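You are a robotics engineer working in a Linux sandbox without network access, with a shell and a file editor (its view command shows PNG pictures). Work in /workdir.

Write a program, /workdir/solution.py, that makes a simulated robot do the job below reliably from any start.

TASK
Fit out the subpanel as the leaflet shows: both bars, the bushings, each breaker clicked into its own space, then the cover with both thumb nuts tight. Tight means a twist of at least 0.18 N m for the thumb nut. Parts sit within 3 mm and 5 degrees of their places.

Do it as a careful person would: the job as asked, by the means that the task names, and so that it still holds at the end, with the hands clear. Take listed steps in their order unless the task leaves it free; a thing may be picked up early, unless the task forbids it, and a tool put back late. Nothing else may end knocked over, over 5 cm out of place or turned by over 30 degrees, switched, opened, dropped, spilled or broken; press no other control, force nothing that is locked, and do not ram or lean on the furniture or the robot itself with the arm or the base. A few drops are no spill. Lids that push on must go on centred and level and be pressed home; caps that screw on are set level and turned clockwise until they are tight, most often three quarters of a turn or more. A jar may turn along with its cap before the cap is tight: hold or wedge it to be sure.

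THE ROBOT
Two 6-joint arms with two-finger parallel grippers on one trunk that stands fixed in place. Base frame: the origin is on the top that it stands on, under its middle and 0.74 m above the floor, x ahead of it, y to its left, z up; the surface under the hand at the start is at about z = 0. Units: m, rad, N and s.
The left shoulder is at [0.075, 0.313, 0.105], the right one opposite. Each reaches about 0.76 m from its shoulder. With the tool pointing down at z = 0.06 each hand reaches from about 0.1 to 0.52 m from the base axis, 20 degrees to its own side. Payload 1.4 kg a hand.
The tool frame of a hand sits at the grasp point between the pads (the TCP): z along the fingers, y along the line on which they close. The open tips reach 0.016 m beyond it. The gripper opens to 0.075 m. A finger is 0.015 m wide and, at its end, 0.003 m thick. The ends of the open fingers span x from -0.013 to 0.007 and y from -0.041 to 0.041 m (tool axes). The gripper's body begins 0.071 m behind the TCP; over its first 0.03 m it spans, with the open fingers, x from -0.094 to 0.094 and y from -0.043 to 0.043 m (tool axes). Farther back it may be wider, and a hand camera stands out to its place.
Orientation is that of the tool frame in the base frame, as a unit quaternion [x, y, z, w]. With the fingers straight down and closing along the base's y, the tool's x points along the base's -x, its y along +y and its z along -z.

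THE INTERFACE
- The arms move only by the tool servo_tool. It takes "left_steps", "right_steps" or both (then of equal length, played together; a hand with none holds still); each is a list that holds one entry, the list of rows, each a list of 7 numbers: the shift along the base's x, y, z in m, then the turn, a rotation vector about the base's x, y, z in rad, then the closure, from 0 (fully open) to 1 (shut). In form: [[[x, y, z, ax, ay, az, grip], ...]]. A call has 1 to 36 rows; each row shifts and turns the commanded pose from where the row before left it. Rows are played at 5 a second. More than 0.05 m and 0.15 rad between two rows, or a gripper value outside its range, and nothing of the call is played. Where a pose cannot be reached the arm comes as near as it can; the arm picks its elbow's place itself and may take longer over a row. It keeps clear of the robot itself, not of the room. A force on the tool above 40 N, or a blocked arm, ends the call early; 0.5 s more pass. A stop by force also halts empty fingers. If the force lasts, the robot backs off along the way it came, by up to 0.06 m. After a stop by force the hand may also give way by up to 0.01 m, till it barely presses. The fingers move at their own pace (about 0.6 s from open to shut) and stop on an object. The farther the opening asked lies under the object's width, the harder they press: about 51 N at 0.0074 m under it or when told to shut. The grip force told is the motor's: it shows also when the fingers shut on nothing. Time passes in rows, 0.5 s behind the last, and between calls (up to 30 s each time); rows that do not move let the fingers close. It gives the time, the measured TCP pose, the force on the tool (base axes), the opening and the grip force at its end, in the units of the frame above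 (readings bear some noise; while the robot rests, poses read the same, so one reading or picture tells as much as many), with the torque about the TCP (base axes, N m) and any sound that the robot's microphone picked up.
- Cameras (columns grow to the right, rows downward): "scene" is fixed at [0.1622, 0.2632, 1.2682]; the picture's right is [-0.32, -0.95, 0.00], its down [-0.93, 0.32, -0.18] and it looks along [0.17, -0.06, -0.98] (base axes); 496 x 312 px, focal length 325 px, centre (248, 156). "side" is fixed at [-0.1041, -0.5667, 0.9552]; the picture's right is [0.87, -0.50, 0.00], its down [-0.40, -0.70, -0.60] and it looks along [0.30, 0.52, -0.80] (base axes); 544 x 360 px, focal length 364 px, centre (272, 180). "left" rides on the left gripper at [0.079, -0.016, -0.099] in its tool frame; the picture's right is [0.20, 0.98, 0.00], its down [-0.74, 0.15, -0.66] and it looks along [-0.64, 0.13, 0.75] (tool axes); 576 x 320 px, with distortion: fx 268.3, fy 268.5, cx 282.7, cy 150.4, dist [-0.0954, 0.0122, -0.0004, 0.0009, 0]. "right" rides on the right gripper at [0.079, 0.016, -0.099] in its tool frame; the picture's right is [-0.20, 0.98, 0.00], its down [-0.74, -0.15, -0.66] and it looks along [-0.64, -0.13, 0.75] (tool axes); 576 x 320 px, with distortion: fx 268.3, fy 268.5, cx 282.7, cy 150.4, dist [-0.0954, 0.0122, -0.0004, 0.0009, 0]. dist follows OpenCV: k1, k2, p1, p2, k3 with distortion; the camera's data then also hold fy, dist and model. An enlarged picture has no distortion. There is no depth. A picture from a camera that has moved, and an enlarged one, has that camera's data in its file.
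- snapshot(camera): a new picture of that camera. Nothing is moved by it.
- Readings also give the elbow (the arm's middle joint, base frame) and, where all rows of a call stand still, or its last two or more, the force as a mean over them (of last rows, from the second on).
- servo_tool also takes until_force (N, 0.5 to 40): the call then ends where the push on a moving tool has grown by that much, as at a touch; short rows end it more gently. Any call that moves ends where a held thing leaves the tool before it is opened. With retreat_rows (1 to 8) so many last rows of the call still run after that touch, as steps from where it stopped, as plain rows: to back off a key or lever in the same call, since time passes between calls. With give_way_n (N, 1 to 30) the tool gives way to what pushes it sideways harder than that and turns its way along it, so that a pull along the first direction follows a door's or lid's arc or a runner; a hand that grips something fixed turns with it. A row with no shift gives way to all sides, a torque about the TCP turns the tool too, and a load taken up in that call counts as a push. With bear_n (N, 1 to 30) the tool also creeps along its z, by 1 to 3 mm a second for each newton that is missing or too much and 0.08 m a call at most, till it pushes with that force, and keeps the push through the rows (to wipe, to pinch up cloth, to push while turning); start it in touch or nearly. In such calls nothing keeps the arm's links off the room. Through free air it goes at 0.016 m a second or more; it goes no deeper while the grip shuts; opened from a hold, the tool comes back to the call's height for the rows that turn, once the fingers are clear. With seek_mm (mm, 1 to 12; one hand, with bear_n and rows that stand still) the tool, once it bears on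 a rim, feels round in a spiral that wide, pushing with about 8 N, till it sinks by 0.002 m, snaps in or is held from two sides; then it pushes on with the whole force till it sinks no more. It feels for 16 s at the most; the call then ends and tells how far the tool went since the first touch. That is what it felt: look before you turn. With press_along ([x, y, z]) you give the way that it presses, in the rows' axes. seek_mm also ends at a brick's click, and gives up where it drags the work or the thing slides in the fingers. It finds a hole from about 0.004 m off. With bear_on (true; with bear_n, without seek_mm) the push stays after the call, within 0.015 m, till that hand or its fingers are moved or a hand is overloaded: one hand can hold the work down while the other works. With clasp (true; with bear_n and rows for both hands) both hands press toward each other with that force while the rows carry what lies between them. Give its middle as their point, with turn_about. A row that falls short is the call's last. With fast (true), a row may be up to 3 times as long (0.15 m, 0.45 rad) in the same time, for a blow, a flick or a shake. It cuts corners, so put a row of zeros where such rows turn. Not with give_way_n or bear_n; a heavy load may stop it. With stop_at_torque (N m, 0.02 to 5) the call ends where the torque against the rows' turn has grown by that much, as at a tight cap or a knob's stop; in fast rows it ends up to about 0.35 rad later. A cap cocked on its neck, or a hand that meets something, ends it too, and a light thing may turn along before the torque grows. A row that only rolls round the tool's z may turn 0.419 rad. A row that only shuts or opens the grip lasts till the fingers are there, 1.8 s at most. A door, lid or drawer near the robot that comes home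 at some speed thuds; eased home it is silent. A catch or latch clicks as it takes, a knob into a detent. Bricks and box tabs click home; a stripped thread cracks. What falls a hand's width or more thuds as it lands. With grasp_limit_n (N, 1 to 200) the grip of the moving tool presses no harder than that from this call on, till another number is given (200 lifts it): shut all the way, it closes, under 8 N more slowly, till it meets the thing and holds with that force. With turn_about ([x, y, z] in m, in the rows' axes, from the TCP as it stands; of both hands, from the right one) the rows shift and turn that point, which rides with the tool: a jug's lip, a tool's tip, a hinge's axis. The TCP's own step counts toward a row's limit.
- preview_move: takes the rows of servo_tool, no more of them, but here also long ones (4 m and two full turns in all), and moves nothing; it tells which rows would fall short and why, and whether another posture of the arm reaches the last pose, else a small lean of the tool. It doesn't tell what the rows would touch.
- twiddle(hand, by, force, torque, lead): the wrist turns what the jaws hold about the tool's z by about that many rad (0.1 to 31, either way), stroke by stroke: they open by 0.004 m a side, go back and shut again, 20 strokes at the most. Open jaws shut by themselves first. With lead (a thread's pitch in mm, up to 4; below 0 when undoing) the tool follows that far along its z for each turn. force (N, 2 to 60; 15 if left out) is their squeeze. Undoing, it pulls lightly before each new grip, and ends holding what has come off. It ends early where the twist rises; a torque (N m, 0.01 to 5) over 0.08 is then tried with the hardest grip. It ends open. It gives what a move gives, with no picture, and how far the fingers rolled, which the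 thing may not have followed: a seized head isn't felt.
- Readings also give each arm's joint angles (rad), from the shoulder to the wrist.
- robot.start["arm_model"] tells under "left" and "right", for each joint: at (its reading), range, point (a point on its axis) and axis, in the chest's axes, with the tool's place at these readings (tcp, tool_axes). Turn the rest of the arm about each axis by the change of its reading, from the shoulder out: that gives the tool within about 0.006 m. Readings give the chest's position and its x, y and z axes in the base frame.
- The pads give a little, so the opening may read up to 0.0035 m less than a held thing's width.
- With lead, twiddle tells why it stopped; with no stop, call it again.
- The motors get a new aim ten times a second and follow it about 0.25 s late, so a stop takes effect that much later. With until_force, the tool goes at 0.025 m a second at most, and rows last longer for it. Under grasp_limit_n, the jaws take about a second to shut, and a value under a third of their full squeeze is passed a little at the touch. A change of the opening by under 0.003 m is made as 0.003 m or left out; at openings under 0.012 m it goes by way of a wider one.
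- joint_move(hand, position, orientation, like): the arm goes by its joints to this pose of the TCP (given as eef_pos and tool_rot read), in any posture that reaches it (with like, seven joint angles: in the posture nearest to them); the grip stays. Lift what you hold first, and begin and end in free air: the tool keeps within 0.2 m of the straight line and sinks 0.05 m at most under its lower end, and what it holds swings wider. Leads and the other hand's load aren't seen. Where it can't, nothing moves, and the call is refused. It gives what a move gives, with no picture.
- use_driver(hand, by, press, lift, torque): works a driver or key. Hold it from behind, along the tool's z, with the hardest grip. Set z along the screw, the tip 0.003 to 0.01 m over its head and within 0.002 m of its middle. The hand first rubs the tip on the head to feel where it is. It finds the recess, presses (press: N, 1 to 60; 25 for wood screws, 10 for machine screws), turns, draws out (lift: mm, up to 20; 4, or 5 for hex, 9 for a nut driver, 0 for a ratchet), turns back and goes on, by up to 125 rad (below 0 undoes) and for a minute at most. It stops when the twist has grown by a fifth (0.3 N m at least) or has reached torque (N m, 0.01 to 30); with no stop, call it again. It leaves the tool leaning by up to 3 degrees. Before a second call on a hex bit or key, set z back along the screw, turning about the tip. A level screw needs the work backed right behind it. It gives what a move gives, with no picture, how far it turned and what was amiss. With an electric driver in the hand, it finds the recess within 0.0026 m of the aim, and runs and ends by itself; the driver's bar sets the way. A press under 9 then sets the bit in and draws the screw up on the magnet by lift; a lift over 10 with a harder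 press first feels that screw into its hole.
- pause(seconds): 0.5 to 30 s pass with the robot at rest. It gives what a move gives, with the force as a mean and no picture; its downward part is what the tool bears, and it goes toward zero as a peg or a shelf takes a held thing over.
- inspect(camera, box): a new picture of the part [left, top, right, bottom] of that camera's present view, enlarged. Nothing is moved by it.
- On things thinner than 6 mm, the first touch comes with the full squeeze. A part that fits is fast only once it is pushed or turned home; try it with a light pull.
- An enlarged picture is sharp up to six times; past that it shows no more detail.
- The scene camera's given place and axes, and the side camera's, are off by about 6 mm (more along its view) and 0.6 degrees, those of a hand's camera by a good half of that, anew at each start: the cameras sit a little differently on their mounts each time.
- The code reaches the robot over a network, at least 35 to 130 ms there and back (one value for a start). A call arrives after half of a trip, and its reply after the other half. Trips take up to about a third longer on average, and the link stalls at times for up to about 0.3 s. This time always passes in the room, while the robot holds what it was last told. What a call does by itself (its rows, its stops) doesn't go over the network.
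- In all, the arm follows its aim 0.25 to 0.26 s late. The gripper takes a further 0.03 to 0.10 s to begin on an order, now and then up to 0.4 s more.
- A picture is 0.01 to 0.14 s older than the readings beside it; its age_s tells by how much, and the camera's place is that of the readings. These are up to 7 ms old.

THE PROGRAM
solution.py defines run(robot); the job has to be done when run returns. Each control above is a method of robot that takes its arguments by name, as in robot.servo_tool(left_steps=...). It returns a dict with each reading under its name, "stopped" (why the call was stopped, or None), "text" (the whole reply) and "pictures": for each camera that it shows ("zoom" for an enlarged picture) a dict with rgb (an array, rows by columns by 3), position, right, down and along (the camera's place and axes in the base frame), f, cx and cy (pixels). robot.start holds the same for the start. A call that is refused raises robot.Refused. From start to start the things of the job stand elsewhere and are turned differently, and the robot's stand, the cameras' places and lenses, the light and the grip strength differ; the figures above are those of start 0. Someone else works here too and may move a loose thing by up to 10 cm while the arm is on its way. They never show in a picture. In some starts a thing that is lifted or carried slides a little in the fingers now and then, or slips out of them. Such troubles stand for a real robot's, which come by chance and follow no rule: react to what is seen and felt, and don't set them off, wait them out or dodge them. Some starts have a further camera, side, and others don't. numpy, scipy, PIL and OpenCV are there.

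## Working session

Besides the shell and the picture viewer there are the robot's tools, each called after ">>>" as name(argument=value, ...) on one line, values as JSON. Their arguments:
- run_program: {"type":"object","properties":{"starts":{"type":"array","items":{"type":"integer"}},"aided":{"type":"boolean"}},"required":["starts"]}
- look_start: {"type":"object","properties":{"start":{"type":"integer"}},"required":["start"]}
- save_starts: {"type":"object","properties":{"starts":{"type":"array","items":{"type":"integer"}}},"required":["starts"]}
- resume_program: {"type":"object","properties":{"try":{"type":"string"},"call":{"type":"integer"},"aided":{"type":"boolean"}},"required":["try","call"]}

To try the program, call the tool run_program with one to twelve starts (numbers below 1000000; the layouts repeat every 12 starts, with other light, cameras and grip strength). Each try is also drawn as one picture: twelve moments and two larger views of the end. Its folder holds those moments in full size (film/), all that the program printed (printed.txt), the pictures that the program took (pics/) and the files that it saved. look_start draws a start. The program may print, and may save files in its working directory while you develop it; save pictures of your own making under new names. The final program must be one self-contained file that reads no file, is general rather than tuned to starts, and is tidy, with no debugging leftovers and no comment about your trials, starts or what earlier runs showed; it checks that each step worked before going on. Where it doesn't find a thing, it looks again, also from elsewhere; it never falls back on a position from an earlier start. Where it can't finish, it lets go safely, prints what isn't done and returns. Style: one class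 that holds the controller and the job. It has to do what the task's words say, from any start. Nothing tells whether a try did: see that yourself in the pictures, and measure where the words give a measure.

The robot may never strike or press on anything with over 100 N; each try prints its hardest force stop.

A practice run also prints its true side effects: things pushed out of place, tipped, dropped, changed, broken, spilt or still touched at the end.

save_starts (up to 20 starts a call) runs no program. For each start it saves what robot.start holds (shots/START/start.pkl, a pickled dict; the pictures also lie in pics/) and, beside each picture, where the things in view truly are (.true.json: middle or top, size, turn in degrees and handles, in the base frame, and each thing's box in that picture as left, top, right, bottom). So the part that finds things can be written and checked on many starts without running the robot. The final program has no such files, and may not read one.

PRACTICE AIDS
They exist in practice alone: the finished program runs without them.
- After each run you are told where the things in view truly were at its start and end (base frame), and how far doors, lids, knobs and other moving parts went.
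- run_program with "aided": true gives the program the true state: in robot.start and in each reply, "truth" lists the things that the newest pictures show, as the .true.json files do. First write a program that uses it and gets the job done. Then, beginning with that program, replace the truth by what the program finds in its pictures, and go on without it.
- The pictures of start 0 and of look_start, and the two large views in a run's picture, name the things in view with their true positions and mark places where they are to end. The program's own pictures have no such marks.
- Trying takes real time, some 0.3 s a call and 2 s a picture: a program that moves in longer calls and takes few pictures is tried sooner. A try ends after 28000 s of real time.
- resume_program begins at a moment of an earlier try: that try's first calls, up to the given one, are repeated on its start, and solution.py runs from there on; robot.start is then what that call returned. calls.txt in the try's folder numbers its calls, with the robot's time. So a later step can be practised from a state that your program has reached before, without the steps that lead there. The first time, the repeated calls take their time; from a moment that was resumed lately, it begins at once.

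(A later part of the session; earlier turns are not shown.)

```bash
cd /workdir/src; cat f_sense.py; cat d_find.py
```

```text
# ---------------------------------------------------------------- the controller and the job

BREAKERS = ["orange", "yellow", "white", "blue", "yellow", "yellow", "white"]
STOCK = {"box": 1, "leaflet": 1, "cover": 1, "carton": 1, **{c + " breaker": BREAKERS.count(c) for c in BREAKERS},
         "bushing": 3, "ground bar": 1, "neutral bar": 1, "nut": 2}
SEARCHES = [["box"], ["cover"], ["carton"], [name for name in STOCK if "breaker" in name],
            ["bushing"], ["ground bar"], ["neutral bar"], ["nut"]]
BYSTANDERS = {"leaflet": 15 * MM, "carton": 8 * MM}
LIFT, HOVER, CELL = 0.022, 0.045, 0.004
TABLE_CORNER, TABLE_CELLS = np.array([-0.15, -1.05]), (240, 525)


class Fitter:
    """Holds what is known of the arms, the cameras and the things in one Kalman filter, and does the job.

    A step that goes wrong raises RuntimeError; the job then looks round and tries it anew.
    """

    def __init__(self, robot):
        start = robot.start
        self.robot, self.things, self.box, self.banned, self.hints = robot, [], None, [], []
        self.busy, self.snapped, self.backdrop, self.rng = False, False, None, np.random.default_rng(0)
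        self.x, self.P = np.zeros(0), np.zeros((0, 0))
        self.slats, self.to_slats = np.zeros(TABLE_CELLS, np.uint8), np.ones(TABLE_CELLS)
        self.arms = [NS(name=hand, plate=pose(np.add(start["chest position"], start["arm_model"][hand]["point"][0]) * [1, 1, 0]),
                        slot=self.allot(ARM_GUESS, ARM_DOUBT), q=None, held=None, opening=OPEN, astray=False) for hand in HANDS]
        for a in self.arms:
            self.anchor(a)
        self.scene = NS(name="scene", slot=self.allot(np.zeros(6), spread(5, 5, 10, 0.6, 0.6, 0.6)))
        self.read(start)
        for source in [self.scene, *self.arms]:
            v = view(start["pictures"][source.name])
            source.size, source.f, source.c = np.array(v.blind.shape[::-1]), v.f, v.c
            source.lens = v.T if source is self.scene else inv(source.read) @ v.T

    # ------------------------------------------------------------ what is known

    def allot(self, mean, doubt):
        slot = slice(len(self.x), len(self.x) + len(mean))
        self.x, self.P = np.r_[self.x, mean], np.pad(self.P, (0, len(mean)))
        self.P[slot, slot] = doubt
        return slot

    def fade(self, slot, keep, doubt):
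        """Keep only a share of what is known of some numbers, and add doubt."""
        self.x[slot] *= keep
        self.P[slot] *= keep
        self.P[:, slot] *= keep
        self.P[slot, slot] += doubt

    def learn(self, H, off, doubt):
        """Take in a measurement that is off by so much from what was expected, give or take a covariance."""
        gain = self.P @ H.T @ inv(doubt)
        self.x += gain @ off
        self.P -= gain @ H @ self.P
        self.P = (self.P + self.P.T) / 2
        for t in self.things:
            t.T = about(apply(t.T, t.kind.shape.centre), self.x[t.slot]) @ t.T
            self.x[t.slot] = 0
        for a in self.arms:
            a.base = a.plate @ twist(self.x[a.slot][BASE])

    def anchor(self, a):
        """Take in that the readings are right to some millimetres over the table in front of an arm."""
        for ahead in (0.19, 0.39):
            read, H = a.plate @ pose([ahead, 0, 0.03]) @ DOWN, np.zeros((3, len(self.x)))
            q = inverse(a.plate, read)[0]
            H[:, a.slot] = rates(lambda learnt: true_tool(a.plate, q, learnt)[:3, 3], self.x[a.slot])
            self.learn(H, (read - true_tool(a.plate, q, self.x[a.slot]))[:3, 3], H @ self.P @ H.T + (4 * MM) ** 2 * np.eye(3))

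    def read(self, reply):
        self.reply = reply
        self.snapped |= "snap" in reply.get("text", "").partition("heard:")[2].split("\n")[0]
        for a in self.arms:
            self.note_pose(a, pose(reply[a.name + "_eef_pos"], Rotation.from_quat(reply[a.name + "_tool_rot"]).as_matrix()))
            a.gap, a.force = reply[a.name + "_finger_gap"], np.array(reply[a.name + "_wrist_force"])

    def note_pose(self, a, read):
        q = inverse(a.plate, read)[0]
        keep = 1 if a.q is None else np.exp(-norm(q - a.q) / 0.8)
        self.fade(slice(a.slot.start + LOCAL.start, a.slot.start + LOCAL.stop), keep, (1 - keep ** 2) * LOCAL_SPREAD)
        a.read, a.q = read, q

    def posture(self, a):
        """The angles at which the joints truly stand."""
        return a.q + bend(a.plate, a.q, self.x[a.slot])

    @staticmethod
    def skeleton(a, q):
        """The frames of an arm's links; what was learnt about its base only holds from the forearm on."""
        return links(a.plate, q)[:3] + links(a.base, q)[3:]

    def tool(self, a):
        return true_tool(a.plate, a.q, self.x[a.slot])

    def eye(self, source, learnt=None):
        learnt = self.x[source.slot] if learnt is None else learnt
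        if source is self.scene:
            return source.lens @ twist(learnt)
        return true_tool(source.plate, source.q, learnt) @ source.lens @ twist(learnt[MOUNT])

    def frame(self, parent):
        """A thing's pose is kept in the frame of what bears it: the table (None), the box or an arm."""
        return np.eye(4) if parent is None else self.box.T if parent is self.box else self.tool(parent)

    def place_of(self, thing):
        return self.frame(thing.parent) @ thing.T

    def hand_over(self, thing, parent, place, doubt):
        """Note that something else bears a thing now; the doubt is in that one's axes."""
        thing.parent, thing.T = parent, inv(self.frame(parent)) @ place
        self.fade(thing.slot, 0, doubt)
        for a in self.arms:
            a.held = thing if parent is a else None if a.held is thing else a.held
            self.x[a.slot][LOAD] = MASS.get(a.held.kind.family, 0.02) if a.held else 0

    def loosen(self, thing, doubt):
        """Allow for a held thing having shifted and turned about the fingers' pads."""
        L = lever(apply(thing.T, thing.kind.shape.centre) - [0, 0, 0.01])
        self.fade(thing.slot, 1, L @ doubt @ L.T)

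    def loose(self):
        return [t for t in self.things if t.parent is None and t is not self.box]

    # ------------------------------------------------------------ looking

    def shot(self, source, box):
        return self.robot.inspect(camera=source.name, box=[float(b) for b in box])["pictures"]["zoom"]

    def picture(self, source, around=None):
        """A picture with the robot masked out. A hand's camera can zoom in round some points."""
        if source is self.scene:
            tiles = [[self.shot(source, np.r_[source.size * (i, j), source.size * (i + 1, j + 1)] / 3)
                      for i in range(3)] for j in range(3)]
            v = view({**tiles[0][0], "rgb": np.vstack([np.hstack([tile["rgb"] for tile in row]) for row in tiles])})
        else:
            low, size = np.zeros(2), source.size
            if around is not None:
                uv = pixels(NS(T=self.eye(source), f=source.f, c=source.c), around).clip(0, size)
                finest = source.f / norm(around.mean(0) - self.eye(source)[:3, 3]) / 3300
                size = size * ((np.ptp(uv, axis=0) + 24) / size).max().clip(min(finest, 1), 1)
                low = ((uv.min(0) + uv.max(0) - size) / 2).clip(0, source.size - size)
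            v = view(self.shot(source, np.r_[low, low + size]))
            self.note_pose(source, v.T @ inv(source.lens))
        v.source, v.T = source, self.eye(source)
        v.rates = rates(lambda learnt: untwist(self.eye(source, learnt) @ inv(v.T)), self.x[source.slot])
        bodies = TRUNK + [apply(a.plate, FOOT.corners) for a in self.arms]
        for a in self.arms:
            parts = arm_bodies(self.skeleton(a, self.posture(a)), a.name, a.gap)
            bodies += parts[:3] if a is source else parts
        blot(v, bodies, 0 if source is not self.scene else 5 if self.busy else 16)
        if source is not self.scene:
            blot(v, [apply(self.tool(source), body) for body in hand_bodies(source.name, source.gap)[:-2]], int(v.f / 90))
        return v

    def covering(self, v, thing):
        """The shapes and places of the things that may hide part of one in a picture."""
        def outline(t):
            uv = pixels(v, apply(self.place_of(t), t.kind.shape.corners))
            return uv.min(0), uv.max(0)
        low, high = outline(thing)
        return [(t.kind.shape, self.place_of(t)) for t in self.things if t is not thing and not t.lost
                and (outline(t)[0] < high).all() and (outline(t)[1] > low).all()]

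    def sensitivity(self, v, thing):
        """How a thing's pose, as a picture shows it, depends on all that the filter holds."""
        centre, H = apply(self.place_of(thing), thing.kind.shape.centre), np.zeros((6, len(self.x)))
        H[:, v.source.slot] = -lever(centre) @ v.rates
        if thing.parent is v.source:
            H[:, v.source.slot][:, np.r_[:MOUNT.start, LOAD]] = 0
        elif thing.parent is not None and thing.parent is self.box:
            H[:, self.box.slot] = lever(centre - apply(self.box.T, self.box.kind.shape.centre))
        H[:, thing.slot] = np.kron(np.eye(2), self.frame(thing.parent)[:3, :3])
        return H

    def observe(self, v, thing):
        """Find a thing near where it is expected and learn from it. True if it is there, None if it is out of sight."""
        k, place, H, others = thing.kind, self.place_of(thing), self.sensitivity(v, thing), self.covering(v, thing)
        doubt = H @ self.P @ H.T + spread(*[0.2] * 6)
        found = track(v, k, place, doubt, others)
        found.seen = None if found.count < 25 else found.match > 0.3
        if v.odds is not None and thing.parent is None and thing is not self.box and lies_flat(k, place):
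            found.verdict = verdict = judge(v, k, found.T, others)
            found.seen = True if plausible(verdict, -0.4) else False if verdict.shown > 0.6 else None
            if found.seen and verdict.score < CERTAIN and verdict.shown > 0.6:
                found.seen = judge(v, k, polish(v, k, found.T, 12, 12).T, others).score < verdict.score + 0.25
        if found.seen and k.cap and thing.parent is not self.box:
            thing.votes = min(thing.votes + toggle_vote(v, k.shape, found.T, others), 1.2)
            if thing.votes < 0:
                thing.T, thing.votes = thing.T @ rz(180), 1 - thing.votes
                return self.observe(v, thing)
        if found.seen:
            noise = inv(found.info + inv(spread(*[300] * 6)))
            off = (np.eye(6) + noise @ inv(4 * doubt)) @ apart(k.shape, found.T, place)
            noise = noise * (1 + found.count / 150) + spread(*[0.15] * 6)
            found.surprise = off @ np.linalg.solve(doubt + noise, off)
            self.learn(H, off, (doubt + noise) * max(1, found.surprise / 20))
            v.T = self.eye(v.source)
        return found

    def check(self, v, first=()):
        """Go over the things that a picture should show well. Those that it doesn't show count as lost."""
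        read_colours(v)
        for thing in [self.box] * (self.box is not None) + list(first) + [t for t in self.loose() if t not in first]:
            centre = apply(thing.T, thing.kind.shape.centre)
            large = v.f * thing.kind.size / norm(centre - v.T[:3, 3]) > (12 if v.source is self.scene else 20)
            if large and thing.kind.name not in BYSTANDERS and apply(inv(v.T), centre)[2] > 0.03:
                seen = self.observe(v, thing).seen
                if seen is not None and thing is not self.box:
                    thing.lost = not seen

    def missing(self, name):
        return STOCK[name] - sum(t.kind.name == name and not t.lost for t in self.things)

    def search(self, v):
        """Look in a checked picture for the things that are missing. Doubtful finds are kept as hints."""
        rest = NS(**{**vars(v), "blind": v.blind.copy(), "odds": v.odds.copy(), "strokes": {}})
        close, doubtful = v.source is not self.scene, []
        for found in find_leaflet(v) if self.missing("leaflet") and not close else ():
            self.adopt(v, found)
        for thing in self.things:
            if not thing.lost:
                blot(rest, [apply(self.place_of(thing), solid) for solid in thing.kind.shape.solids],
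                     12 if thing.kind.name == "leaflet" else 2)
        for names in SEARCHES:
            kinds, rest.T = [KINDS[name] for name in names if self.missing(name)], v.T
            if kinds:
                certain, others = find(rest, kinds, sum(map(self.missing, names)), self.busy,
                                       CERTAIN_NEAR if close or kinds[0].size >= 0.1 else CERTAIN)
                doubtful += others
                for found in certain:
                    if self.missing(found.kind.name):
                        self.adopt(v, found)
        hints = self.hints + [NS(kind=f.kind, T=f.T, score=f.score + 0.2 * close, close=close, visited=close)
                              for f in doubtful if self.missing(f.kind.name) and plausible(judge(rest, f.kind, f.T))]
        self.hints = []
        for hint in sorted(hints, key=lambda h: (not h.visited, -h.score)):
            if self.missing(hint.kind.name) and all(h.kind is not hint.kind or distance(h.T, hint.T)[0] > 0.04 for h in self.hints):
                self.hints.append(hint)
        if not close:
            self.map_slats(rest)

    def adopt(self, v, found):
        """Take note of a loose thing that was found."""
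        k, flat = found.kind, lies_flat(found.kind, found.T)
        lost = sorted((t for t in self.things if t.lost and t.kind is k), key=lambda t: distance(t.T, found.T)[0])
        self.things = [t for t in self.things if t not in lost[:1]]
        thing = NS(slot=self.allot(np.zeros(6), lying_spread(k, 15, 7) if flat else spread(*[2.5] * 6)), kind=k, parent=None,
                   lost=False, votes=0.0, T=settled(k, found.T) if flat and k.name != "cover" else found.T)
        self.things.append(thing)
        if k.name == "box":
            self.box = thing
        if v is not None and k.name not in BYSTANDERS:
            self.observe(v, thing)
        return thing

    def silhouettes(self, v):
        """The pixels of a scene picture that show the robot or a small loose thing."""
        mask = v.blind.copy()
        for thing in [t for t in self.loose() if not t.lost and t.kind.size < 0.1]:
            paint(mask, v, apply(thing.T, thing.kind.shape.corners))
        return cv2.dilate(mask, np.ones((9, 9), np.uint8)) > 0

    def note_backdrop(self, v):
        """Keep how the room looks from above without the small loose things."""
        self.backdrop = np.where(self.silhouettes(v)[..., None], np.nan if self.backdrop is None else self.backdrop, v.grey)

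    def novelties(self, v, k):
        """How clearly each pixel of a scene picture shows something new, and the patches that could be a thing of a kind."""
        change = v.grey - self.backdrop
        change = norm(change - np.nanmedian(change[::4, ::4], axis=(0, 1)), axis=2)
< truncated lines 274-404 >
...d.colour + 0.2 * found.cap + 0.2 * bare + 1.5 * found.edges + 0.2 * min(found.shown, 0.7)
    return found


def toggle_vote(v, s, T, others=()):
    """Between 1 and -1: whether a picture shows a breaker's dark toggle where it should be, or on the opposite side."""
    light, levels = np.log(v.rgb.max(2) + 10.0)[None], []
    parts = [[hull for hull, solid in zip(s.hulls, s.solids) if round(solid[:, 2].max() / MM) == top] for top in (46, 60, 69)]
    for place, opposite in ((T, T @ rz(180)), (T @ rz(180), T)):
        facing = ((apply(inv(place), v.T[:3, 3]) - s.spot) * s.facing).sum(1) > 0
        points = apply(place, s.spot[in_sight(v, s, place, s.spot, facing & (s.spot[:, 2] > 61 * MM), others)])
        eye, beyond = apply(inv(opposite), v.T[:3, 3]), apply(inv(opposite), 2 * points - v.T[:3, 3])
        body, cap, toggle = (hidden(hulls, eye, beyond) for hulls in parts)
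        points = points[~toggle & (cap | ~body)]
        if len(points) < 3:
            return 0.0
        levels.append(np.median(lookup(light, 0, pixels(v, points))))
    contrast = levels[1] - levels[0]
    return float(np.sign(contrast) * np.clip(abs(contrast) / 0.4 - 0.6, 0, 1) * min(1, v.f / norm(v.T[:3, 3] - T[:3, 3]) / 2500))


def lying_spread(k, shift, swing):
    """The doubt (mm, degrees) about a thing that lies on the table; the cover can lie aslant on its stand."""
    return spread(shift, shift, 6, 2.5, 2.5, swing) if k.name == "cover" else spread(shift, shift, 0.2, 0.15, 0.15, swing)


def polish(v, k, T, reach, swing):
    """The best fit within some mm and degrees of a pose on the table."""
    s, shifts = k.shape, grid(reach, reach / 4)
    blur = max(1.5, round(reach / 10 * MM * v.f / norm(v.T[:3, 3] - T[:3, 3])))
    trials = [about(apply(T, s.centre), np.r_[0, 0, 0, 0, 0, rad(a)]) @ T for a in np.linspace(-swing, swing, 5)]
    scores = np.array([0.5 * colour_scores(v, k, t, shifts) + edge_scores(v, s, t, shifts, blur=blur) * blur / 1.5 for t in trials])
    a, b = np.unravel_index(scores.argmax(), scores.shape)
    return judge(v, k, fit(v, s, shifted(trials[a], shifts[b]), lying_spread(k, 7, 8), (2 * blur + 2, blur + 2, 2)).T)


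def search_at(v, k, seed, rests):
    """The best ways for a thing to lie where its main colour shows at a pixel."""
    s, tries = k.shape, []
    reach = max(0.4 * k.size, norm(s.centre - s.corners, axis=1).max() - k.size / 2) / MM
    shifts, step = grid(reach, reach / (5 if reach < 25 else 8)), 10 if k.size < 0.1 else 6
    for r in rests:
        for yaw in k.yaws(r, step):
            T = rz(yaw) @ k.rests[r]
            T = shifted(T, on_level(v, seed, 0.0) * [1, 1, 0])
            points, tint, share = facing_spots(v, s, T)
            share = share * ((tint == COLOURS.index(k.key)) + 1e-6)
            middle = share @ points / share.sum()
            T = shifted(T, on_level(v, seed, middle[2]) - middle)
            scores = colour_scores(v, k, T, shifts)
            if k.key == "grey":
                scores += 2 * edge_scores(v, s, T, shifts)
            tries.append((scores.max(), shifted(T, shifts[scores.argmax()])))
    tries.sort(key=lambda t: -t[0])
    picked = []
    for score, T in tries:
        if score > max(0.2, 0.75 * tries[0][0]) and len(picked) < 5 and all(distance(T, o)[1] > 2.2 * step for o in picked):
            picked.append(T)
    return [polish(v, k, T, max(reach / 5, 3), step * 0.7) for T in picked]


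def seeds(v, k):
    """Pixels within the arms' reach where a thing's main colour and edges are densest, the best first."""
    size = k.size * v.f / norm(v.T[:3, 3] - on_level(v, np.array(v.blind.shape[::-1]) / 2, 0.0))
    shrink = max(1, int(size / 8))
    colour, sharp = (cv2.GaussianBlur(cv2.resize(m, None, fx=1 / shrink, fy=1 / shrink, interpolation=cv2.INTER_AREA),
                                      (0, 0), size / shrink / 3.5)
                     for m in (v.odds[COLOURS.index(k.key)].clip(0, 1), v.sharp * (v.blind == 0)))
    pale = k.key == "grey"
    dense = (colour + 0.1) * sharp if pale else colour
    rows, columns = np.nonzero((dense >= cv2.dilate(dense, np.ones((5, 5), np.uint8))) & (dense > (0.015 if pale else 0.15)))
    uv = ((np.c_[columns, rows] + 0.5) * shrink - 0.5)[np.argsort(-dense[rows, columns])]
    x, y, _ = on_level(v, uv, 0.0).T
    return uv[(x > -0.13) & (np.hypot(x - 0.06, np.abs(y) - 0.3) < 0.7 + 2 * k.size)], size


PLAUSIBLE, CERTAIN_NEAR, CERTAIN = 1.35, 1.62, 1.9


def plausible(found, cap=0.0):
    return found.score > PLAUSIBLE and found.shown > 0.35 and (found.kind.cap is None or found.cap > cap)


def find(v, kinds, most, every_rest, certain):
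    """Up to so many things of these kinds, which share their main colour, and the finds that score less than certain.

    Each certain one is taken out of the picture.
    """
    things, doubtful, tried = [], [], []
    while len(things) < most and len(tried) < 2 * most + 8:
        points, size = seeds(v, kinds[0])
        fresh = [p for p in points if all(norm(p - old) > size / 4 for old in tried)]
        if not fresh:
            break
        tried.append(fresh[0])
        (x, y), r = fresh[0].astype(int), int(size) + 1
        for k in kinds:
            window = v.odds[COLOURS.index(k.cap or "any"), max(0, y - r):y + r, max(0, x - r):x + r]
            if (window > 0.5).sum() > 0.02 * size ** 2:
                doubtful += filter(plausible, search_at(v, k, fresh[0], range(len(k.rests)) if every_rest else k.usual))
        doubtful.sort(key=lambda f: -f.score)
        if doubtful and doubtful[0].score > certain:
            things.append(doubtful.pop(0))
            blot(v, solids_of(things[-1]), 2)
            doubtful = list(filter(plausible, (judge(v, f.kind, f.T) for f in doubtful)))
    return things, doubtful


# The leaflet's title and drawings: from, to across the sheet, and from, to up its slope (mm).
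PRINT = np.array([(-72, 195, 270, 290), (112, 188, 195, 245), (12, 88, 188, 235), (-88, -12, 188, 235), (-200, -130, 178, 222),
                  (105, 195, 88, 135), (28, 100, 88, 140), (-85, -16, 100, 145), (-188, -112, 100, 145),
                  (55, 148, 12, 68), (-152, -50, 3, 71)])


def find_leaflet(v):
    """The leaflet, by the pattern of its print; as a list, which is empty if it is not there."""
    y, up = np.stack(np.meshgrid(np.arange(-200, 201, 20), np.arange(8, 297, 20))).reshape(2, -1, 1)
    paper = ~((y > PRINT[:, 0]) & (y < PRINT[:, 1]) & (up > PRINT[:, 2]) & (up < PRINT[:, 3])).any(1)
    sheet = np.c_[-96 + 0.4646 * up, y, 0.8855 * up] * MM
    light = np.pad([cv2.GaussianBlur(v.grey[..., 1], (0, 0), 5), v.blind == 0], ((0, 0), (1, 1), (1, 1)))

    def likeness(T, shifts):
        uv = pixels(v, apply(T, sheet) + shifts[:, None]) + 1
        seen = lookup(light, 1, uv)
        a, b = (seen * (x - (seen * x).sum(1)[:, None] / (seen.sum(1)[:, None] + 1)) for x in (lookup(light, 0, uv), paper))
        return (a * b).sum(1) / (norm(a, axis=1) * norm(b, axis=1) + 1) * np.sqrt(seen.mean(1))

    T, shifts = np.eye(4), grid(900, 20) + [0.65, 0, 0]
    for shifts, yaws in ((shifts[np.abs(shifts[:, 0] - 0.7) < 0.22], range(-35, 36, 7)), (grid(16, 4), range(-4, 5))):
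        scores = np.array([likeness(T @ rz(yaw), shifts) for yaw in yaws])
        i, j = np.unravel_index(scores.argmax(), scores.shape)
        T = shifted(T @ rz(yaws[i]), shifts[j])
    return [NS(kind=KINDS["leaflet"], T=T, score=2 + scores.max())] * int(scores.max() > 0.45)


def track(v, k, T, doubt, others=()):
    """The best fit of a thing that is expected at T, give or take a covariance."""
    s, rng, starts = k.shape, np.random.default_rng(0), [T]
    i = seen_edges(v, s, T, others)
    if len(i) < 12:
        return fit(v, s, T, doubt, (2,), others)
    i = i[::max(1, len(i) // 120)]
    centre, root = apply(T, s.centre), np.linalg.cholesky(doubt)
    uv, n = edge_normals(v, s, T, i)
    layer = np.round(np.arctan2(n[:, 1], n[:, 0]) * 8 / np.pi).astype(int) % 8
    rates = pixel_rates(v, apply(T, s.edge[i]), centre) @ root
    wander = np.sqrt((rates ** 2).sum((1, 2)).mean())
    if wander > 1.2:
        points, tint, share = facing_spots(v, s, T, 80)
        spots, spot_rates = pixels(v, points), pixel_rates(v, points, centre) @ root
        draws, width = 1.5 * rng.normal(size=(int(min(150 * wander, 3000)), 6)), 1.5
        for blur in [b for b in (6, 3) if b < wander / 2] + [1.5, 1.5]:
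            scores = lookup(strokes(v, blur), layer, uv + np.moveaxis(rates @ draws.T, -1, 0)).mean(1) * blur / 1.5
            if v.odds is not None:
                scores += 0.3 * lookup(v.odds, tint, spots + np.moveaxis(spot_rates @ draws.T, -1, 0)) @ share
            best = draws[np.argsort(0.001 * (draws ** 2).sum(1) - scores)[:20]]
            width *= 0.45
            draws = np.vstack([best, np.repeat(best, 25, 0) + width * rng.normal(size=(500, 6))])
        picked = [np.zeros(6)]
        for draw in best:
            if len(picked) < 3 and all(np.sqrt(((rates @ (draw - old)) ** 2).sum(1).mean()) > 2.5 for old in picked):
                picked.append(draw)
        starts = [about(centre, root @ draw) @ T for draw in picked]
    fits = [fit(v, s, start, 4 * doubt, (5, 3, 2) if wander > 1.2 else (3, 2), others, T) for start in starts]
    for f in fits:
        off = apart(s, f.T, T)
        f.surprise = off @ np.linalg.solve(doubt, off)
    return max(fits, key=lambda f: f.match - 0.002 * f.surprise)


# ---------------------------------------------------------------- finding things that fell and lie anyhow

def relief(v, shapes):
    """For each pixel, the height of the surface that it should show: of the table or of shapes at their places."""
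    eye, size = v.T[:3, 3], v.blind.shape[::-1]
    rays = on_level(v, np.stack(np.meshgrid(*map(np.arange, size)), -1), 0.0) - eye
    share = np.ones(v.blind.shape)
    for s, T in shapes:
        for solid, hull in zip(s.solids, s.hulls):
            uv = pixels(v, apply(T, solid)).clip(0, size).astype(int)
            window = tuple(slice(low, high + 1) for low, high in zip(uv.min(0)[::-1], uv.max(0)[::-1]))
            rate = rays[window] @ (T[:3, :3] @ hull[:, :3].T) + 1e-12
            t = -(hull[:, :3] @ apply(inv(T), eye) + hull[:, 3]) / rate
            enter, leave = np.where(rate < 0, t, 0).max(-1), np.where(rate > 0, t, 9).min(-1)
            share[window] = np.where(enter < leave, np.minimum(enter, share[window]), share[window])
    return np.where(v.blind > 0, 1, eye[2] + share * rays[..., 2])[None]


def weigh_pixels(v, shapes, novel=None):
    """Note in a picture what may hide a thing, and how each pixel speaks for a new thing of each colour."""
    like = v.odds + (1 - v.odds[-1]) / 2
    plain = np.isin(COLOURS, ("dark", "grey", "white"))[:, None, None]
    v.heights = relief(v, shapes)
    v.heights[:, [0, -1]] = v.heights[:, :, [0, -1]] = 1
    v.evidence = 0.4 * (like + np.where(plain, 0.3, like) - 1) if novel is None else 1.5 * (like + novel - 1)


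def likelihoods(views, ground, k, T, blur, count):
    """How well some pictures, and what lies beneath, speak for a thing at each of many poses."""
    s = k.shape
    e, p = (np.argsort((np.arange(len(points)) * 0.618034) % 1)[:n] for points, n in ((s.edge, count), (s.spot, count // 2)))
    edges, spots, along, skin = apply(T, s.edge[e]), apply(T, s.spot[p]), apply(T, s.edge[e] + MM * s.along[e]), apply(T, k.skin[::2])
    above = skin[..., 2] - lookup(ground.heights, 0, pixels(ground, skin))
    total = -3 * (above < -2 * MM).mean(1) - 40 * np.maximum(above.min(1) - 3 * MM, 0)
    for v in views:
        eye = ((v.T[:3, 3] - T[:, :3, 3])[:, None] @ T[:, :3, :3])[:, 0]
        one, two = (eye @ side[e].T > (s.edge[e] * side[e]).sum(1) for side in (s.side1, s.side2))
        uv = pixels(v, edges)
        step = pixels(v, along) - uv
        layer = np.rint(np.arctan2(step[..., 0], -step[..., 1]) * 8 / np.pi).astype(int) % 8
        shown = np.where(s.rounded[e], one ^ two, one | two) & (edges[..., 2] > lookup(v.heights, 0, uv) - 2 * MM)
        lines = strokes(v, blur)
        total += 5 * (shown * ((lookup(lines, layer, uv) - lookup(lines.mean(0)[None], 0, uv)) * blur / 1.5 - 0.06)).mean(1)
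        uv = pixels(v, spots)
        area = np.maximum(eye / norm(eye, axis=1)[:, None] @ s.facing[p].T, 0) * (spots[..., 2] > lookup(v.heights, 0, uv) - 2 * MM)
        total += (area * lookup(v.evidence, s.tint[p], uv)) @ s.area[p] * 4 / s.area[p].sum()
    return total


def locate(views, shapes, k, patch, rng):
    """The pose of a thing that shows round some pixels of the first picture, however it lies on other shapes."""
    middle, centre = on_level(views[0], patch.mean(0), 0.03), k.shape.centre
    ground = NS(T=pose(middle * [1, 1, 0] + 30 * UP) @ DOWN, f=20000, c=np.array([170, 170]), blind=np.zeros((340, 340), np.uint8))
    ground.heights = relief(ground, shapes)

    def jostled(T, shift, angle):
        R = Rotation.from_rotvec(rng.normal(size=(len(T), 3)) * np.reshape(angle, (-1, 1))).as_matrix()
        moved = T.copy()
        moved[:, :3, :3] = R @ T[:, :3, :3]
        return shifted(moved, (T - moved)[:, :3, :3] @ centre + rng.normal(size=(len(T), 3)) * shift)

    def scores(T, blur, count):
        return np.concatenate([likelihoods(views, ground, k, part, blur, count) for part in np.array_split(T, 1 + len(T) // 1500)])

    count = 40000
    T = rz(rng.uniform(0, 360, count)) @ np.array(k.rests)[rng.integers(len(k.rests), size=count)]
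    T = jostled(T, 0, rng.choice([0.03, 0.25] + [1.5] * (k.name != "cover"), count))
    uv = patch.mean(0) + (patch[rng.integers(len(patch), size=count)] - patch.mean(0)) * rng.uniform(0, 1, (count, 1)) ** 2
    heights, sink = np.full((count, 1), 0.03), rng.choice([100, 100, 92, 80], count)
    for _ in range(2):
        T = shifted(T, on_level(views[0], uv, heights) - apply(T, centre[None])[:, 0])
        skin = apply(T, k.skin[::3])
        under = np.sort(lookup(ground.heights, 0, pixels(ground, skin)) - skin[..., 2], 1)
        heights = heights + under[np.arange(count), (under.shape[1] - 1) * sink // 100, None]
    T = shifted(T, on_level(views[0], uv, heights) - apply(T, centre[None])[:, 0])
    T = T[np.argsort(-scores(T, 4, 60))[:600]]
    for keep, size, blur in ((300, 6, 4), (150, 5, 4), (80, 4, 3), (50, 3, 3), (0, 0, 0), (60, 2, 1.5), (30, 1.2, 1.5), (10, 0.7, 1.5), (1, 0.4, 1.5)):
        if not keep:
            T = np.concatenate([T, (T[:12, None] @ np.array(k.twins)).reshape(-1, 4, 4)]) if k.twins else T
            continue
        brood = 6000 // len(T) if blur > 2 else 30
        tries = np.concatenate([T[None], jostled(np.tile(T, (brood, 1, 1)), size * MM * 0.6, size * MM * 0.8 / k.radius).reshape(brood, -1, 4, 4)])
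        rated = scores(tries.reshape(-1, 4, 4), blur, 100 if blur > 2 else 400).reshape(brood + 1, -1)
        T = tries[rated.argmax(0), np.arange(len(T))][np.argsort(-rated.max(0))[:keep]]
    return NS(kind=k, T=T[0], score=rated.max())
```

```bash
cd /workdir/src; cat b_shapes.py; cat ../dev/harness.py ../dev/full.py
```

```text
# ---------------------------------------------------------------- shapes (sizes in mm)

def prism(outline, low, high, axis=2):
    """Corners (m) of a convex outline drawn out along an axis."""
    outline = np.array(outline, float)
    ends = [np.c_[outline, np.full(len(outline), h)] for h in (low, high)]
    return np.roll(np.vstack(ends), axis + 1, 1) * MM


def block(x0, x1, y0, y1, z0, z1):
    return prism([(x0, y0), (x1, y0), (x1, y1), (x0, y1)], z0, z1)


def ring(x, y, radius, corners=12):
    a = np.arange(corners) * 2 * np.pi / corners
    return np.c_[x + radius * np.cos(a), y + radius * np.sin(a)]


def faces(solid):
    """Outward normals of a prism's sides, then of its two ends."""
    k = len(solid) // 2
    sides = np.cross(np.roll(solid[:k], -1, 0) - solid[:k], solid[k:] - solid[:k])
    sides *= np.sign(((solid[:k] - solid.mean(0)) * sides).sum(1))[:, None]
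    along = solid[k] - solid[0]
    normals = np.vstack([sides, along, -along])
    return normals / norm(normals, axis=1)[:, None]


def planes(solid):
    k, normals = len(solid) // 2, faces(solid)
    return np.c_[normals, -(normals * solid[list(range(k)) + [k, 0]]).sum(1)]


def inside(hulls, points):
    return np.any([(points @ p[:, :3].T + p[:, 3]).max(1) < 0 for p in hulls], 0)


def shape(solids, marks=(), step=2.0, patch=4.0, mirror=False):
    """Points on the edges and faces of coloured prisms. Of a mark, only the far end shows.

    The upright faces of a mirror-like thing take on the table's colour, so they count for less.
    """
    hulls = [planes(s) for s, _ in solids]
    edges, spots = [], []
    for index, (solid, colour) in enumerate(list(solids) + list(marks)):
        k, N, flat = len(solid) // 2, faces(solid), index >= len(solids)
        for i in range(k):
            j = (i + 1) % k
            lines = [(k + i, k + j, N[k] if flat else N[i], N[k])]
            if not flat:
                lines += [(i, j, N[i], N[k + 1]), (i, k + i, N[i], N[(i - 1) % k])]
            for a, b, n1, n2 in lines:
                along = solid[b] - solid[a]
                count = max(1, round(norm(along) / (step * MM)))
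                edges += [np.r_[solid[a] + along * t, along / norm(along), n1, n2, flat]
                          for t in (np.arange(count) + 0.5) / count]
        if colour and not flat:
            hull = planes(solid)
            for plane, corner in zip(hull, solid[list(range(k)) + [k, 0]]):
                on = solid[np.abs(solid @ plane[:3] + plane[3]) < 1e-6]
                u = (on[1] - on[0]) / norm(on[1] - on[0])
                axes = np.array([u, np.cross(plane[:3], u)])
                low, high = ((on - corner) @ axes.T).min(0), ((on - corner) @ axes.T).max(0)
                counts = np.maximum(1, np.round((high - low) / (patch * MM))).astype(int)
                grid = np.stack(np.meshgrid(*[(np.arange(n) + 0.5) / n for n in counts]), -1).reshape(-1, 2)
                points = corner + (low + grid * (high - low)) @ axes
                points = points[inside([hull], points - 1e-5 * plane[:3]) & ~inside(hulls, points + 1e-4 * plane[:3])]
                tint = np.full(len(points), COLOURS.index(colour))
                for mark, other in marks:
                    if other and faces(mark)[-2] @ plane[:3] > 0.9:
                        tint[inside([planes(mark)], points - 1e-4 * plane[:3])] = COLOURS.index(other)
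                area = np.prod((high - low) / counts) * (0.1 if mirror and abs(plane[2]) < 0.5 else 1)
                spots += [np.r_[p, plane[:3], area, t] for p, t in zip(points, tint)]
    E, S = np.array(edges), np.array(spots)
    P, N1, N2, flat = E[:, :3], E[:, 6:9], E[:, 9:12], E[:, 12] > 0
    one, two, both = (inside(hulls, P + 1e-4 * d) for d in (N1 - N2, N2 - N1, N1 + N2))
    E = E[flat | ~(one | two | both) | ((one ^ two) & both)]
    corners = np.vstack([s for s, _ in solids])
    if mirror:
        E = E[(E[:, 2] > 14 * MM) | (np.arange(len(E)) % 3 == 0)]
    return NS(solids=[s for s, _ in solids], hulls=hulls, corners=corners,
              centre=(corners.min(0) + corners.max(0)) / 2,
              edge=E[:, :3], along=E[:, 3:6], side1=E[:, 6:9], side2=E[:, 9:12],
              rounded=((E[:, 6:9] * E[:, 9:12]).sum(1) > 0.8) & (E[:, 12] == 0),
              spot=S[:, :3], facing=S[:, 3:6], area=S[:, 6], tint=S[:, 7].astype(int))


COLOURS = ["wood", "dark", "grey", "white", "red", "orange", "yellow", "blue", "brass", "brown", "any"]
PITCH, RAIL_X, RAIL_TOP, RIM = 25.4, 26.0, 12.0, 62.0
BAR_X, BAR_Y, BAR_SEAT = -51.0, 58.0, 26.0
WALL_X, NOTCHES, NOTCH_SEAT = -93.5, (70.0, 0.0, -70.0), 36.0
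POST_X, POST_Y, POST_TOP, THREAD = -35.0, 126.0, 77.0, 5.5
STAND = 10 * MM


def box_shape():
    steel = [block(-95, 95, -145, 145, 0, 3), block(92, 95, -145, 145, 3, RIM), block(-95, -92, -145, 145, 3, 40)]
    cuts = [-145, -82, -58, -12, 12, 58, 82, 145]
    steel += [block(-95, -92, cuts[i], cuts[i + 1], 40, RIM) for i in (0, 2, 4, 6)]
    dark, small = [block(RAIL_X - 44, RAIL_X + 44, -109, 109, 3, RAIL_TOP)], []
    for s in (-1, 1):
        steel.append(block(-92, 92, s * 142, s * 145, 3, RIM))
        lip = [(RAIL_TOP, 37.5), (18, 37.5), (22, 40.5), (22, 44), (RAIL_TOP, 44)]
        dark.append(prism([(z, RAIL_X + s * x) for z, x in lip], -109, 109, 1))
        small.append(block(BAR_X - 7.8, BAR_X + 7.8, s * BAR_Y - 45.8, s * BAR_Y + 45.8, 3, BAR_SEAT))
        small += [prism(ring(BAR_X, s * BAR_Y + y, 2.8), BAR_SEAT, 36) for y in (-32, 32)]
        small += [prism(ring(POST_X, s * POST_Y, 6.5, 16), 3, 61), prism(ring(POST_X, s * POST_Y, 3), 61, POST_TOP)]
    for y in (np.arange(8) - 3.5) * PITCH:
        small += [block(40, 56, y - 0.9, y + 0.9, RAIL_TOP, 23), block(-4, 8, y - 0.9, y + 0.9, RAIL_TOP, 22)]
    return shape([(s, "any") for s in steel] + [(s, "dark") for s in dark] + [(s, None) for s in small],
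                 step=3.0, patch=12.0)


def breaker_shape(colour, poles):
    half = poles * PITCH / 2 - 0.4
    solids = [(block(-37, 37, -half, half, 13, 46), "dark"), (block(-20, 20, 0.1 - half, half - 0.1, 46, 60), colour)]
    middles = (np.arange(poles) - (poles - 1) / 2) * PITCH
    for y in middles:
        solids.append((block(2.7, 10.7, y - 6, y + 6, 60, 69), "dark"))
    for s in (-1, 1):
        foot = [(3.1 + middles[-1], 0), (half - 2, 0), (half, 3), (half, 13), (1.5 + middles[-1], 13), (1.5 + middles[-1], 4)]
        solids.append((prism([(s * y, z) for y, z in foot], -37, 37, 0), "dark"))
    if poles > 1:
        solids.append((block(-37, 37, -11, 11, 0, 13), "dark"))
    return shape(solids, [(prism(ring(-28.5, y, 3.5, 6), 46, 48), None) for y in middles])


def bushing_shape():
    solids = [(block(-11.5, 11.5, -2, 2, 6.5, 26), "red")]
    solids += [(prism([(s * 3.7, 0), (s * 8, 0), (s * 8, 26), (s * 2, 26), (s * 2, 4)], -16, 16, 0), "red") for s in (-1, 1)]
    return shape(solids, [(prism(ring(14, 0, 6.1, 16), 0, s * 8, 1), "dark") for s in (-1, 1)], step=1.5, patch=3.0)


def bar_shape(colour):
    screws = [(prism(ring(x, 0, 2.9, 8), 15, 17.6), None) for x in range(-20, 21, 10)]
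    holes = [(prism(ring(x, 0, 3.6), 0, 15), "dark") for x in (-32, 32)]
    holes += [(prism(ring(7.5, x, 2.2), 0, s * 7, 1), "dark") for x in range(-20, 21, 10) for s in (-1, 1)]
    return shape([(block(-45, 45, -7, 7, 0, 15), colour)] + screws, holes, step=1.5, patch=3.5, mirror=colour == "grey")


def nut_shape():
    return shape([(prism(ring(0, 0, 13, 32), 3, 15), "grey"), (prism(ring(0, 0, 7, 8), 0, 3), None)],
                 [(prism(ring(0, 0, 3.3, 16), 3, 15), "dark")], step=1.2, patch=2.5, mirror=True)


def cover_shape():
    sheet = [block(-97, 4.5, -147, 147, 0, 2), block(47.6, 97, -147, 147, 0, 2),
             block(4.5, 47.6, 103.7, 147, 0, 2), block(4.5, 47.6, -147, -103.7, 0, 2), block(-18, -10, -30, 30, 2, 22)]
    marks = [(prism(ring(POST_X, s * POST_Y, 4), 0, 2), None) for s in (-1, 1)]
    marks += [(block(-78.6, -44.7, -55, 55, 0, 2), "white"), (block(-63.7, -44.7, -55, 55, 0, 2), "red")]
    return shape([(s, "grey") for s in sheet], marks, step=3.0, patch=9.0)


def leaflet_shape():
    return shape([(prism([(1, -96), (264, 42), (263, 44), (0, -94)], -210, 210, 1), "any")], step=8.0, patch=22.0)


def carton_shape():
    return shape([(block(-45, 45, -65, 65, 0, 70), "brown")], step=4.0, patch=12.0)


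def resting(s, turned):
    """The pose of a shape that lies on the table, turned so, with its middle over the origin."""
    corners = apply(turned, s.corners)
    return shifted(turned, -np.r_[apply(turned, s.centre)[:2], corners[:, 2].min()])


def settled(k, T):
    """The nearest pose in which a thing lies flat on the table."""
    rest = max(k.rests, key=lambda r: r[2, :3] @ T[2, :3])
    R = T[:3, :3] @ rest[:3, :3].T
    return shifted(turn(2, np.arctan2(R[1, 0] - R[0, 1], R[0, 0] + R[1, 1])) @ rest, apply(T, k.shape.centre) * [1, 1, 0])


def lies_flat(k, T):
    """Whether a pose is that of a thing on the bare table, or of the cover on its stand."""
    return max(np.divide(distance(T, settled(k, T)), (0.016, 5) if k.name == "cover" else (0.005, 9))) < 1


def kind(name, s, key, size, rests=(), usual=(0,), symmetry=360, cap=None, twins=()):
    """A sort of thing: its shape, main colour and rough size (mm), the ways it can lie, and turns that hardly show."""
    def yaws(rest, step):
        if name == "box":
            return range(-42, 43, step)
        return range(0, 360 if name == "nut" and abs(rests[rest][2, 2]) < 0.5 else symmetry, step)
    rests, body = [resting(s, turned) for turned in (np.eye(4), *rests)], 7.5 * MM * UP if "bar" in name else s.centre
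    if name == "cover":
        rests = [shifted(rests[0], STAND * UP)]
    return NS(name=name, family=name.split()[-1], shape=s, key=key, size=size * MM, symmetry=symmetry, cap=cap,
              rests=rests, usual=usual, yaws=yaws, radius=norm(s.corners - s.centre, axis=1).max(),
              twins=[pose(body) @ turned @ pose(-body) for turned in twins])


SIDES = (rx(90), rx(-90), ry(90), ry(-90), rx(180))
KINDS = {k.name: k for k in [
    kind("box", box_shape(), "dark", 200),
    kind("cover", cover_shape(), "grey", 200, twins=[rz(180)]),
    kind("leaflet", leaflet_shape(), "white", 260),
    kind("carton", carton_shape(), "brown", 100, symmetry=180),
    *[kind(colour + " breaker", breaker_shape(colour, poles), "dark", 50, SIDES, (1, 2), cap=colour, twins=[rz(180)])
      for colour, poles in (("orange", 2), ("yellow", 1), ("blue", 1), ("white", 1))],
    kind("bushing", bushing_shape(), "red", 22, SIDES, symmetry=180, twins=[rx(180), ry(90), ry(-90)]),
    kind("ground bar", bar_shape("brass"), "brass", 30, SIDES, symmetry=180, twins=[rx(90), rx(180), rx(-90)]),
    kind("neutral bar", bar_shape("grey"), "grey", 30, SIDES, symmetry=180, twins=[rx(90), rx(180), rx(-90)]),
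    kind("nut", nut_shape(), "grey", 22, (rx(90), rx(180)), symmetry=1, twins=[rx(180)])]}
MASS = {"cover": 0.5, "breaker": 0.12, "bar": 0.1}
SLAB = shape([(block(-97, 97, -147, 147, 0, 20), "grey")], step=50, patch=50)
import pickle, time, os, traceback, json
np.set_printoptions(precision=4, suppress=True, linewidth=200)
def _f(x, n=1): return '[' + ' '.join('%.*f' % (n, v) for v in np.ravel(x)) + ']'
def _p(x): return _f(np.asarray(x)[:3] / MM) + _f(np.degrees(np.asarray(x)[3:]))
def _short(k): return ''.join(w[:2] for w in k.name.split())
_print = print
def print(*a, **k):
    if 'file' in k or __name__ == '__main__' or str(a[0]).startswith(('Not', 'The', 'EXC', 'FAILED', '>')): _print(*a, **k)
class Spy:
    def __init__(s, robot): s._r = robot; s.start = robot.start; s.Refused = robot.Refused; s.calls = 0; s.truth = None; s.pics = 0
    def __getattr__(s, name):
        def call(**kw):
            s.calls += 1; r = getattr(s._r, name)(**kw); s.pics += name == 'inspect'
            if r.get('truth') is not None: s.truth = r['truth']
            return r
        return call
class _P(pickle.Pickler):
    def persistent_id(s, o): return o.name if isinstance(o, NS) and hasattr(o, 'yaws') else None
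class _U(pickle.Unpickler):
    def persistent_load(s, n): return KINDS[n]
class Dev(Fitter):
    SAVE, LIMIT, SAME = True, 2600, 6
    def __init__(self, robot, state=None):
        self.out = open('log.txt', 'w'); self.t0 = time.time(); self.shown = None; self.npic = 0; spy = Spy(robot)
        if state:
            d = _U(open(state, 'rb')).load(); spy.calls = d.pop('calls'); self.__dict__.update(d); self.robot = spy; [vars(a).setdefault('astray', False) for a in self.arms]; vars(self).setdefault('hints', [])
        else: super().__init__(spy)
    def log(self, *a):
        print('%4d %5.0f' % (self.robot.calls, self.reply.get('time_s', -1)), *a, file=self.out, flush=True)
    def mark(self, tag):
        self.flush(); d = {k: v for k, v in self.__dict__.items() if k not in ('out', 'robot', 'shown', 't0', 'npic', 'persist')}
        d['reply'] = {k: v for k, v in self.reply.items() if k != 'pictures'}; d['calls'] = self.robot.calls
        _P(open('state_%d.pkl' % self.robot.calls, 'wb')).dump(d); self.log('== MARK', tag, 'real %.0f cpu %.0f pics %d rss %d' % (time.time() - self.t0, time.process_time(), self.robot.pics, __import__('resource').getrusage(0).ru_maxrss / 1000))
    def flush(self):
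        if self.shown is not None:
            n, v, marks = self.shown; self.shown = None; sc = 1 if v.source is self.scene else 1.5
            im = cv2.resize(v.rgb[..., ::-1], None, fx=sc, fy=sc, interpolation=cv2.INTER_CUBIC)
            cs, _ = cv2.findContours(v.blind, cv2.RETR_LIST, cv2.CHAIN_APPROX_SIMPLE); cv2.polylines(im, [(c * sc).astype(np.int32) for c in cs], True, (255, 128, 0), 1)
            for uv, col in marks:
                for u in uv: cv2.circle(im, tuple(np.round(((u + .5) * sc - .5) * 8).astype(int)), 5, col, -1, cv2.LINE_AA, 3)
            cv2.putText(im, str(n), (4, 16), 0, 0.55, (255, 0, 255), 2); os.makedirs('ov', exist_ok=True); cv2.imwrite('ov/%d.jpg' % n, im, [cv2.IMWRITE_JPEG_QUALITY, 88])
    def picture(self, source, around=None):
        self.flush(); v = super().picture(source, around); self.shown = (self.robot.calls, v, [])
        self.log('PIC', source.name, 'f %.0f' % v.f)
        if self.SAVE:
            os.makedirs('raw', exist_ok=True)
            _P(open('raw/%d.pkl' % self.robot.calls, 'wb')).dump(dict(jpg=cv2.imencode('.jpg', v.rgb, [cv2.IMWRITE_JPEG_QUALITY, 97, cv2.IMWRITE_JPEG_SAMPLING_FACTOR, cv2.IMWRITE_JPEG_SAMPLING_FACTOR_444])[1], T=v.T, f=v.f, c=v.c, blind=cv2.imencode('.png', v.blind)[1], source=source.name,
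                tool=None if source is self.scene else self.tool(source), gap=getattr(source, 'gap', 0), truth=self.robot.truth,
                things=[(t.kind, self.place_of(t), 'table' if t.parent is None else 'box' if t.parent is self.box else 'hand', (lambda H: H @ self.P @ H.T)(self.sensitivity(v, t))) for t in self.things]))
        return v
    def true_error(self, thing):
        c = apply(self.place_of(thing), thing.kind.shape.centre); tr = [t for t in self.robot.truth or [] if thing.kind.name in t['name'].replace('double ', '')]
        if not tr: return ''
        t = min(tr, key=lambda t: norm(c - t['centre'])); return 'true-err ' + _f((c - t['centre']) / MM, 0) + ' tilt %s' % t['tilt']
    def observe(self, v, thing):
        old, eye = self.place_of(thing), v.T; f = super().observe(v, thing); s = thing.kind.shape
        if distance(old, self.place_of(thing))[1] > 150: self.log('  FLIP', thing.kind.name); return f
        if f.count:
            w = NS(**{**vars(v), 'T': eye}); self.shown and self.shown[2].append((pixels(w, apply(f.T, s.edge[seen_edges(w, s, f.T, self.covering(w, thing))])), (0, 255, 0) if f.seen else (0, 0, 255)))
            j = getattr(f, 'verdict', None)
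            self.log('  obs', _short(thing.kind), 'T' if thing.parent is None else 'B' if thing.parent is self.box else 'H', f.seen, 'n%d m%.2f s%.0f' % (f.count, f.match, getattr(f, 'surprise', -1)), _p(apart(s, f.T, old)), 'j%.2f sh%.2f' % (j.score, j.shown) if j else '', self.true_error(thing))
        return f
    def play(self, a, poses, origin=None, **o):
        r0 = a.read; r = super().play(a, poses, origin, **o); pickle.dump((a.name, r0, np.array(poses[-3:]), a.read, a.force, r, o), open('moves.pkl', 'ab')); txt = self.reply['text']
        odd = [l for l in txt.split('\n') if not l.startswith(('left', 'right', 'time_s', 'chest', 'truth', 'stopped'))]
        self.log('  mv', a.name[0], len(poses), _f(self.tool(a)[:3, 3] / MM), 'miss', _p(np.r_[a.read[:3, 3] - poses[-1][:3, 3], rotvec(a.read @ inv(poses[-1]))]), 'F', _f(a.force, 0), 'gap %.1f' % (a.gap / MM), 'tz %.2f' % self.reply[a.name + '_ft_torque'][2] if 'stop_at_torque' in o else '', o or '', (r or '')[:90], ' '.join(odd)[:300])
        if not r and not o and distance(a.read, poses[-1])[0] > 0.008 and a.force[2] < 8: self.log('  TEXT', _f(a.q, 3), _f(self.reply[a.name + '_joint angles'], 3), [l[:400] for l in txt.split('\n') if not l.startswith(('left_', 'right_', 'time_s', 'chest', 'truth'))])
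        if r and 'left the tool' in r: self.log('DROP', a.held and a.held.kind.name, _f(self.tool(a)[:3, 3] / MM, 0), 'box', _f(self.box.T[:2, 3] / MM, 0), r[:20], 'of', len(poses))
        return r
    def take(self, a, thing, g):
        self.log('TAKE', thing.kind.name, a.name, 'axis', g.axis, 'odd' * g.odd, 'lean %.0f' % np.degrees(np.arccos(np.clip(-(self.place_of(thing) @ g.pick)[2, 2], -1, 1))), _f(self.place_of(thing)[:3, 3] / MM, 0))
        r = super().take(a, thing, g); self.log('  in hand vs grasp', _p(untwist(thing.T @ g.G))) if r else self.log('  REPLAN'); return r
    def plan_drag(self, thing):
        m = super().plan_drag(thing); m and self.log('DRAG', thing.kind.name, m.arm.name, _f(thing.T[:3, 3] / MM, 0), _f(m.shift / MM, 0), 'z', _f((thing.T @ m.touch.G)[:3, 2], 2), 'open', m.touch.opening, 'cost %.2f' % m.cost); return m
    def drag(self, thing):
        r = super().drag(thing); self.log('  DRAGGED', r, _f(thing.T[:3, 3] / MM, 0), thing.lost); return r
    def held_back(self, a, Q):
        r = super().held_back(a, Q); r and self.log('  HELDBACK', r, 'of', len(Q), 'leeway %.1f' % (self.leeway(a, Q, a.gap).min() / MM)); return r
    def put_down(self, a, place):
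        self.log('PUT', _f(place[:3, 3] / MM, 0)); super().put_down(a, place)
    def where(self, thing, seat, tag=''):
        d, r = self.misfit(thing, seat); self.log('  FIT', tag, _f(d), _f(r))
    def enter(self, a, seat, entry, height):
        self.where(a.held, seat, 'lined'); super().enter(a, seat, entry, height); self.where(a.held, seat, 'entered')
    def press(self, a, force):
        r = super().press(a, force); self.log('  PRESS', r); return r
    def sits(self, a, thing, seat):
        r = super().sits(a, thing, seat); self.where(thing, seat, 'sits %s' % r); return r
    def hand_over(self, thing, parent, place, doubt):
        if parent is thing.parent and parent in self.arms: self.log('  SLID', _p(apart(thing.kind.shape, place, self.place_of(thing))))
        super().hand_over(thing, parent, place, doubt)
    def adopt(self, v, found):
        self.log('  ADOPT', found.kind.name, _f(found.T[:3, 3] / MM, 0), 'up', _f(found.T[2, :3]), 'score %.2f' % found.score); super().adopt(v, found)
    def recover(self):
        if self.reply['time_s'] > self.LIMIT: raise TimeoutError('dev limit')
        self.log('RECOVER'); super().recover()
    def persist(self, what, work, *args):
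        def logged(*a):
            try: work(*a)
            except Exception as e:
                self.log('!! TROUBLE', what, repr(e)[:300]); seen.append(repr(e))
                if len(seen) >= self.SAME and len(set(seen[-self.SAME:])) == 1: raise StopIteration
                raise
        self.log('STEP', what); seen = []
        try: r = super().persist(what, logged, *args)
        except StopIteration: r = False
        self.mark('done ' + what if r else 'FAILED ' + what); return r
    def cal(self):
        for a in self.arms: l = self.x[a.slot]; self.log('CAL', a.name, _f(np.degrees(l[:10]), 2), _p(l[BASE]), _p(l[MOUNT]))
        self.log('CAL scene', _p(self.x[self.scene.slot]), 'box', _p(untwist(self.box.T)))
def guarded(body, robot, state=None):
    F = Dev(robot, state)
    try: body(F)
    except Exception as e:
        F.log(traceback.format_exc()); print('EXC', repr(e)[:200])
    F.mark('end')
def body(F):
    persist = F.persist; failed = []
    def go_on(what, work, *args):
        if what.startswith('tight') and failed and 'nut' in failed[-1] or what.endswith('nut') and any('cover' in f for f in failed): return True
        if not persist(what, work, *args):
            print('FAILED', what); failed.append(what)
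            if any(a.held for a in F.arms): persist('withdraw', F.withdraw)
        return True
    F.persist = go_on
    try: F.work()
    finally: del F.persist; F.cal()
def run(robot): guarded(body,robot)
```

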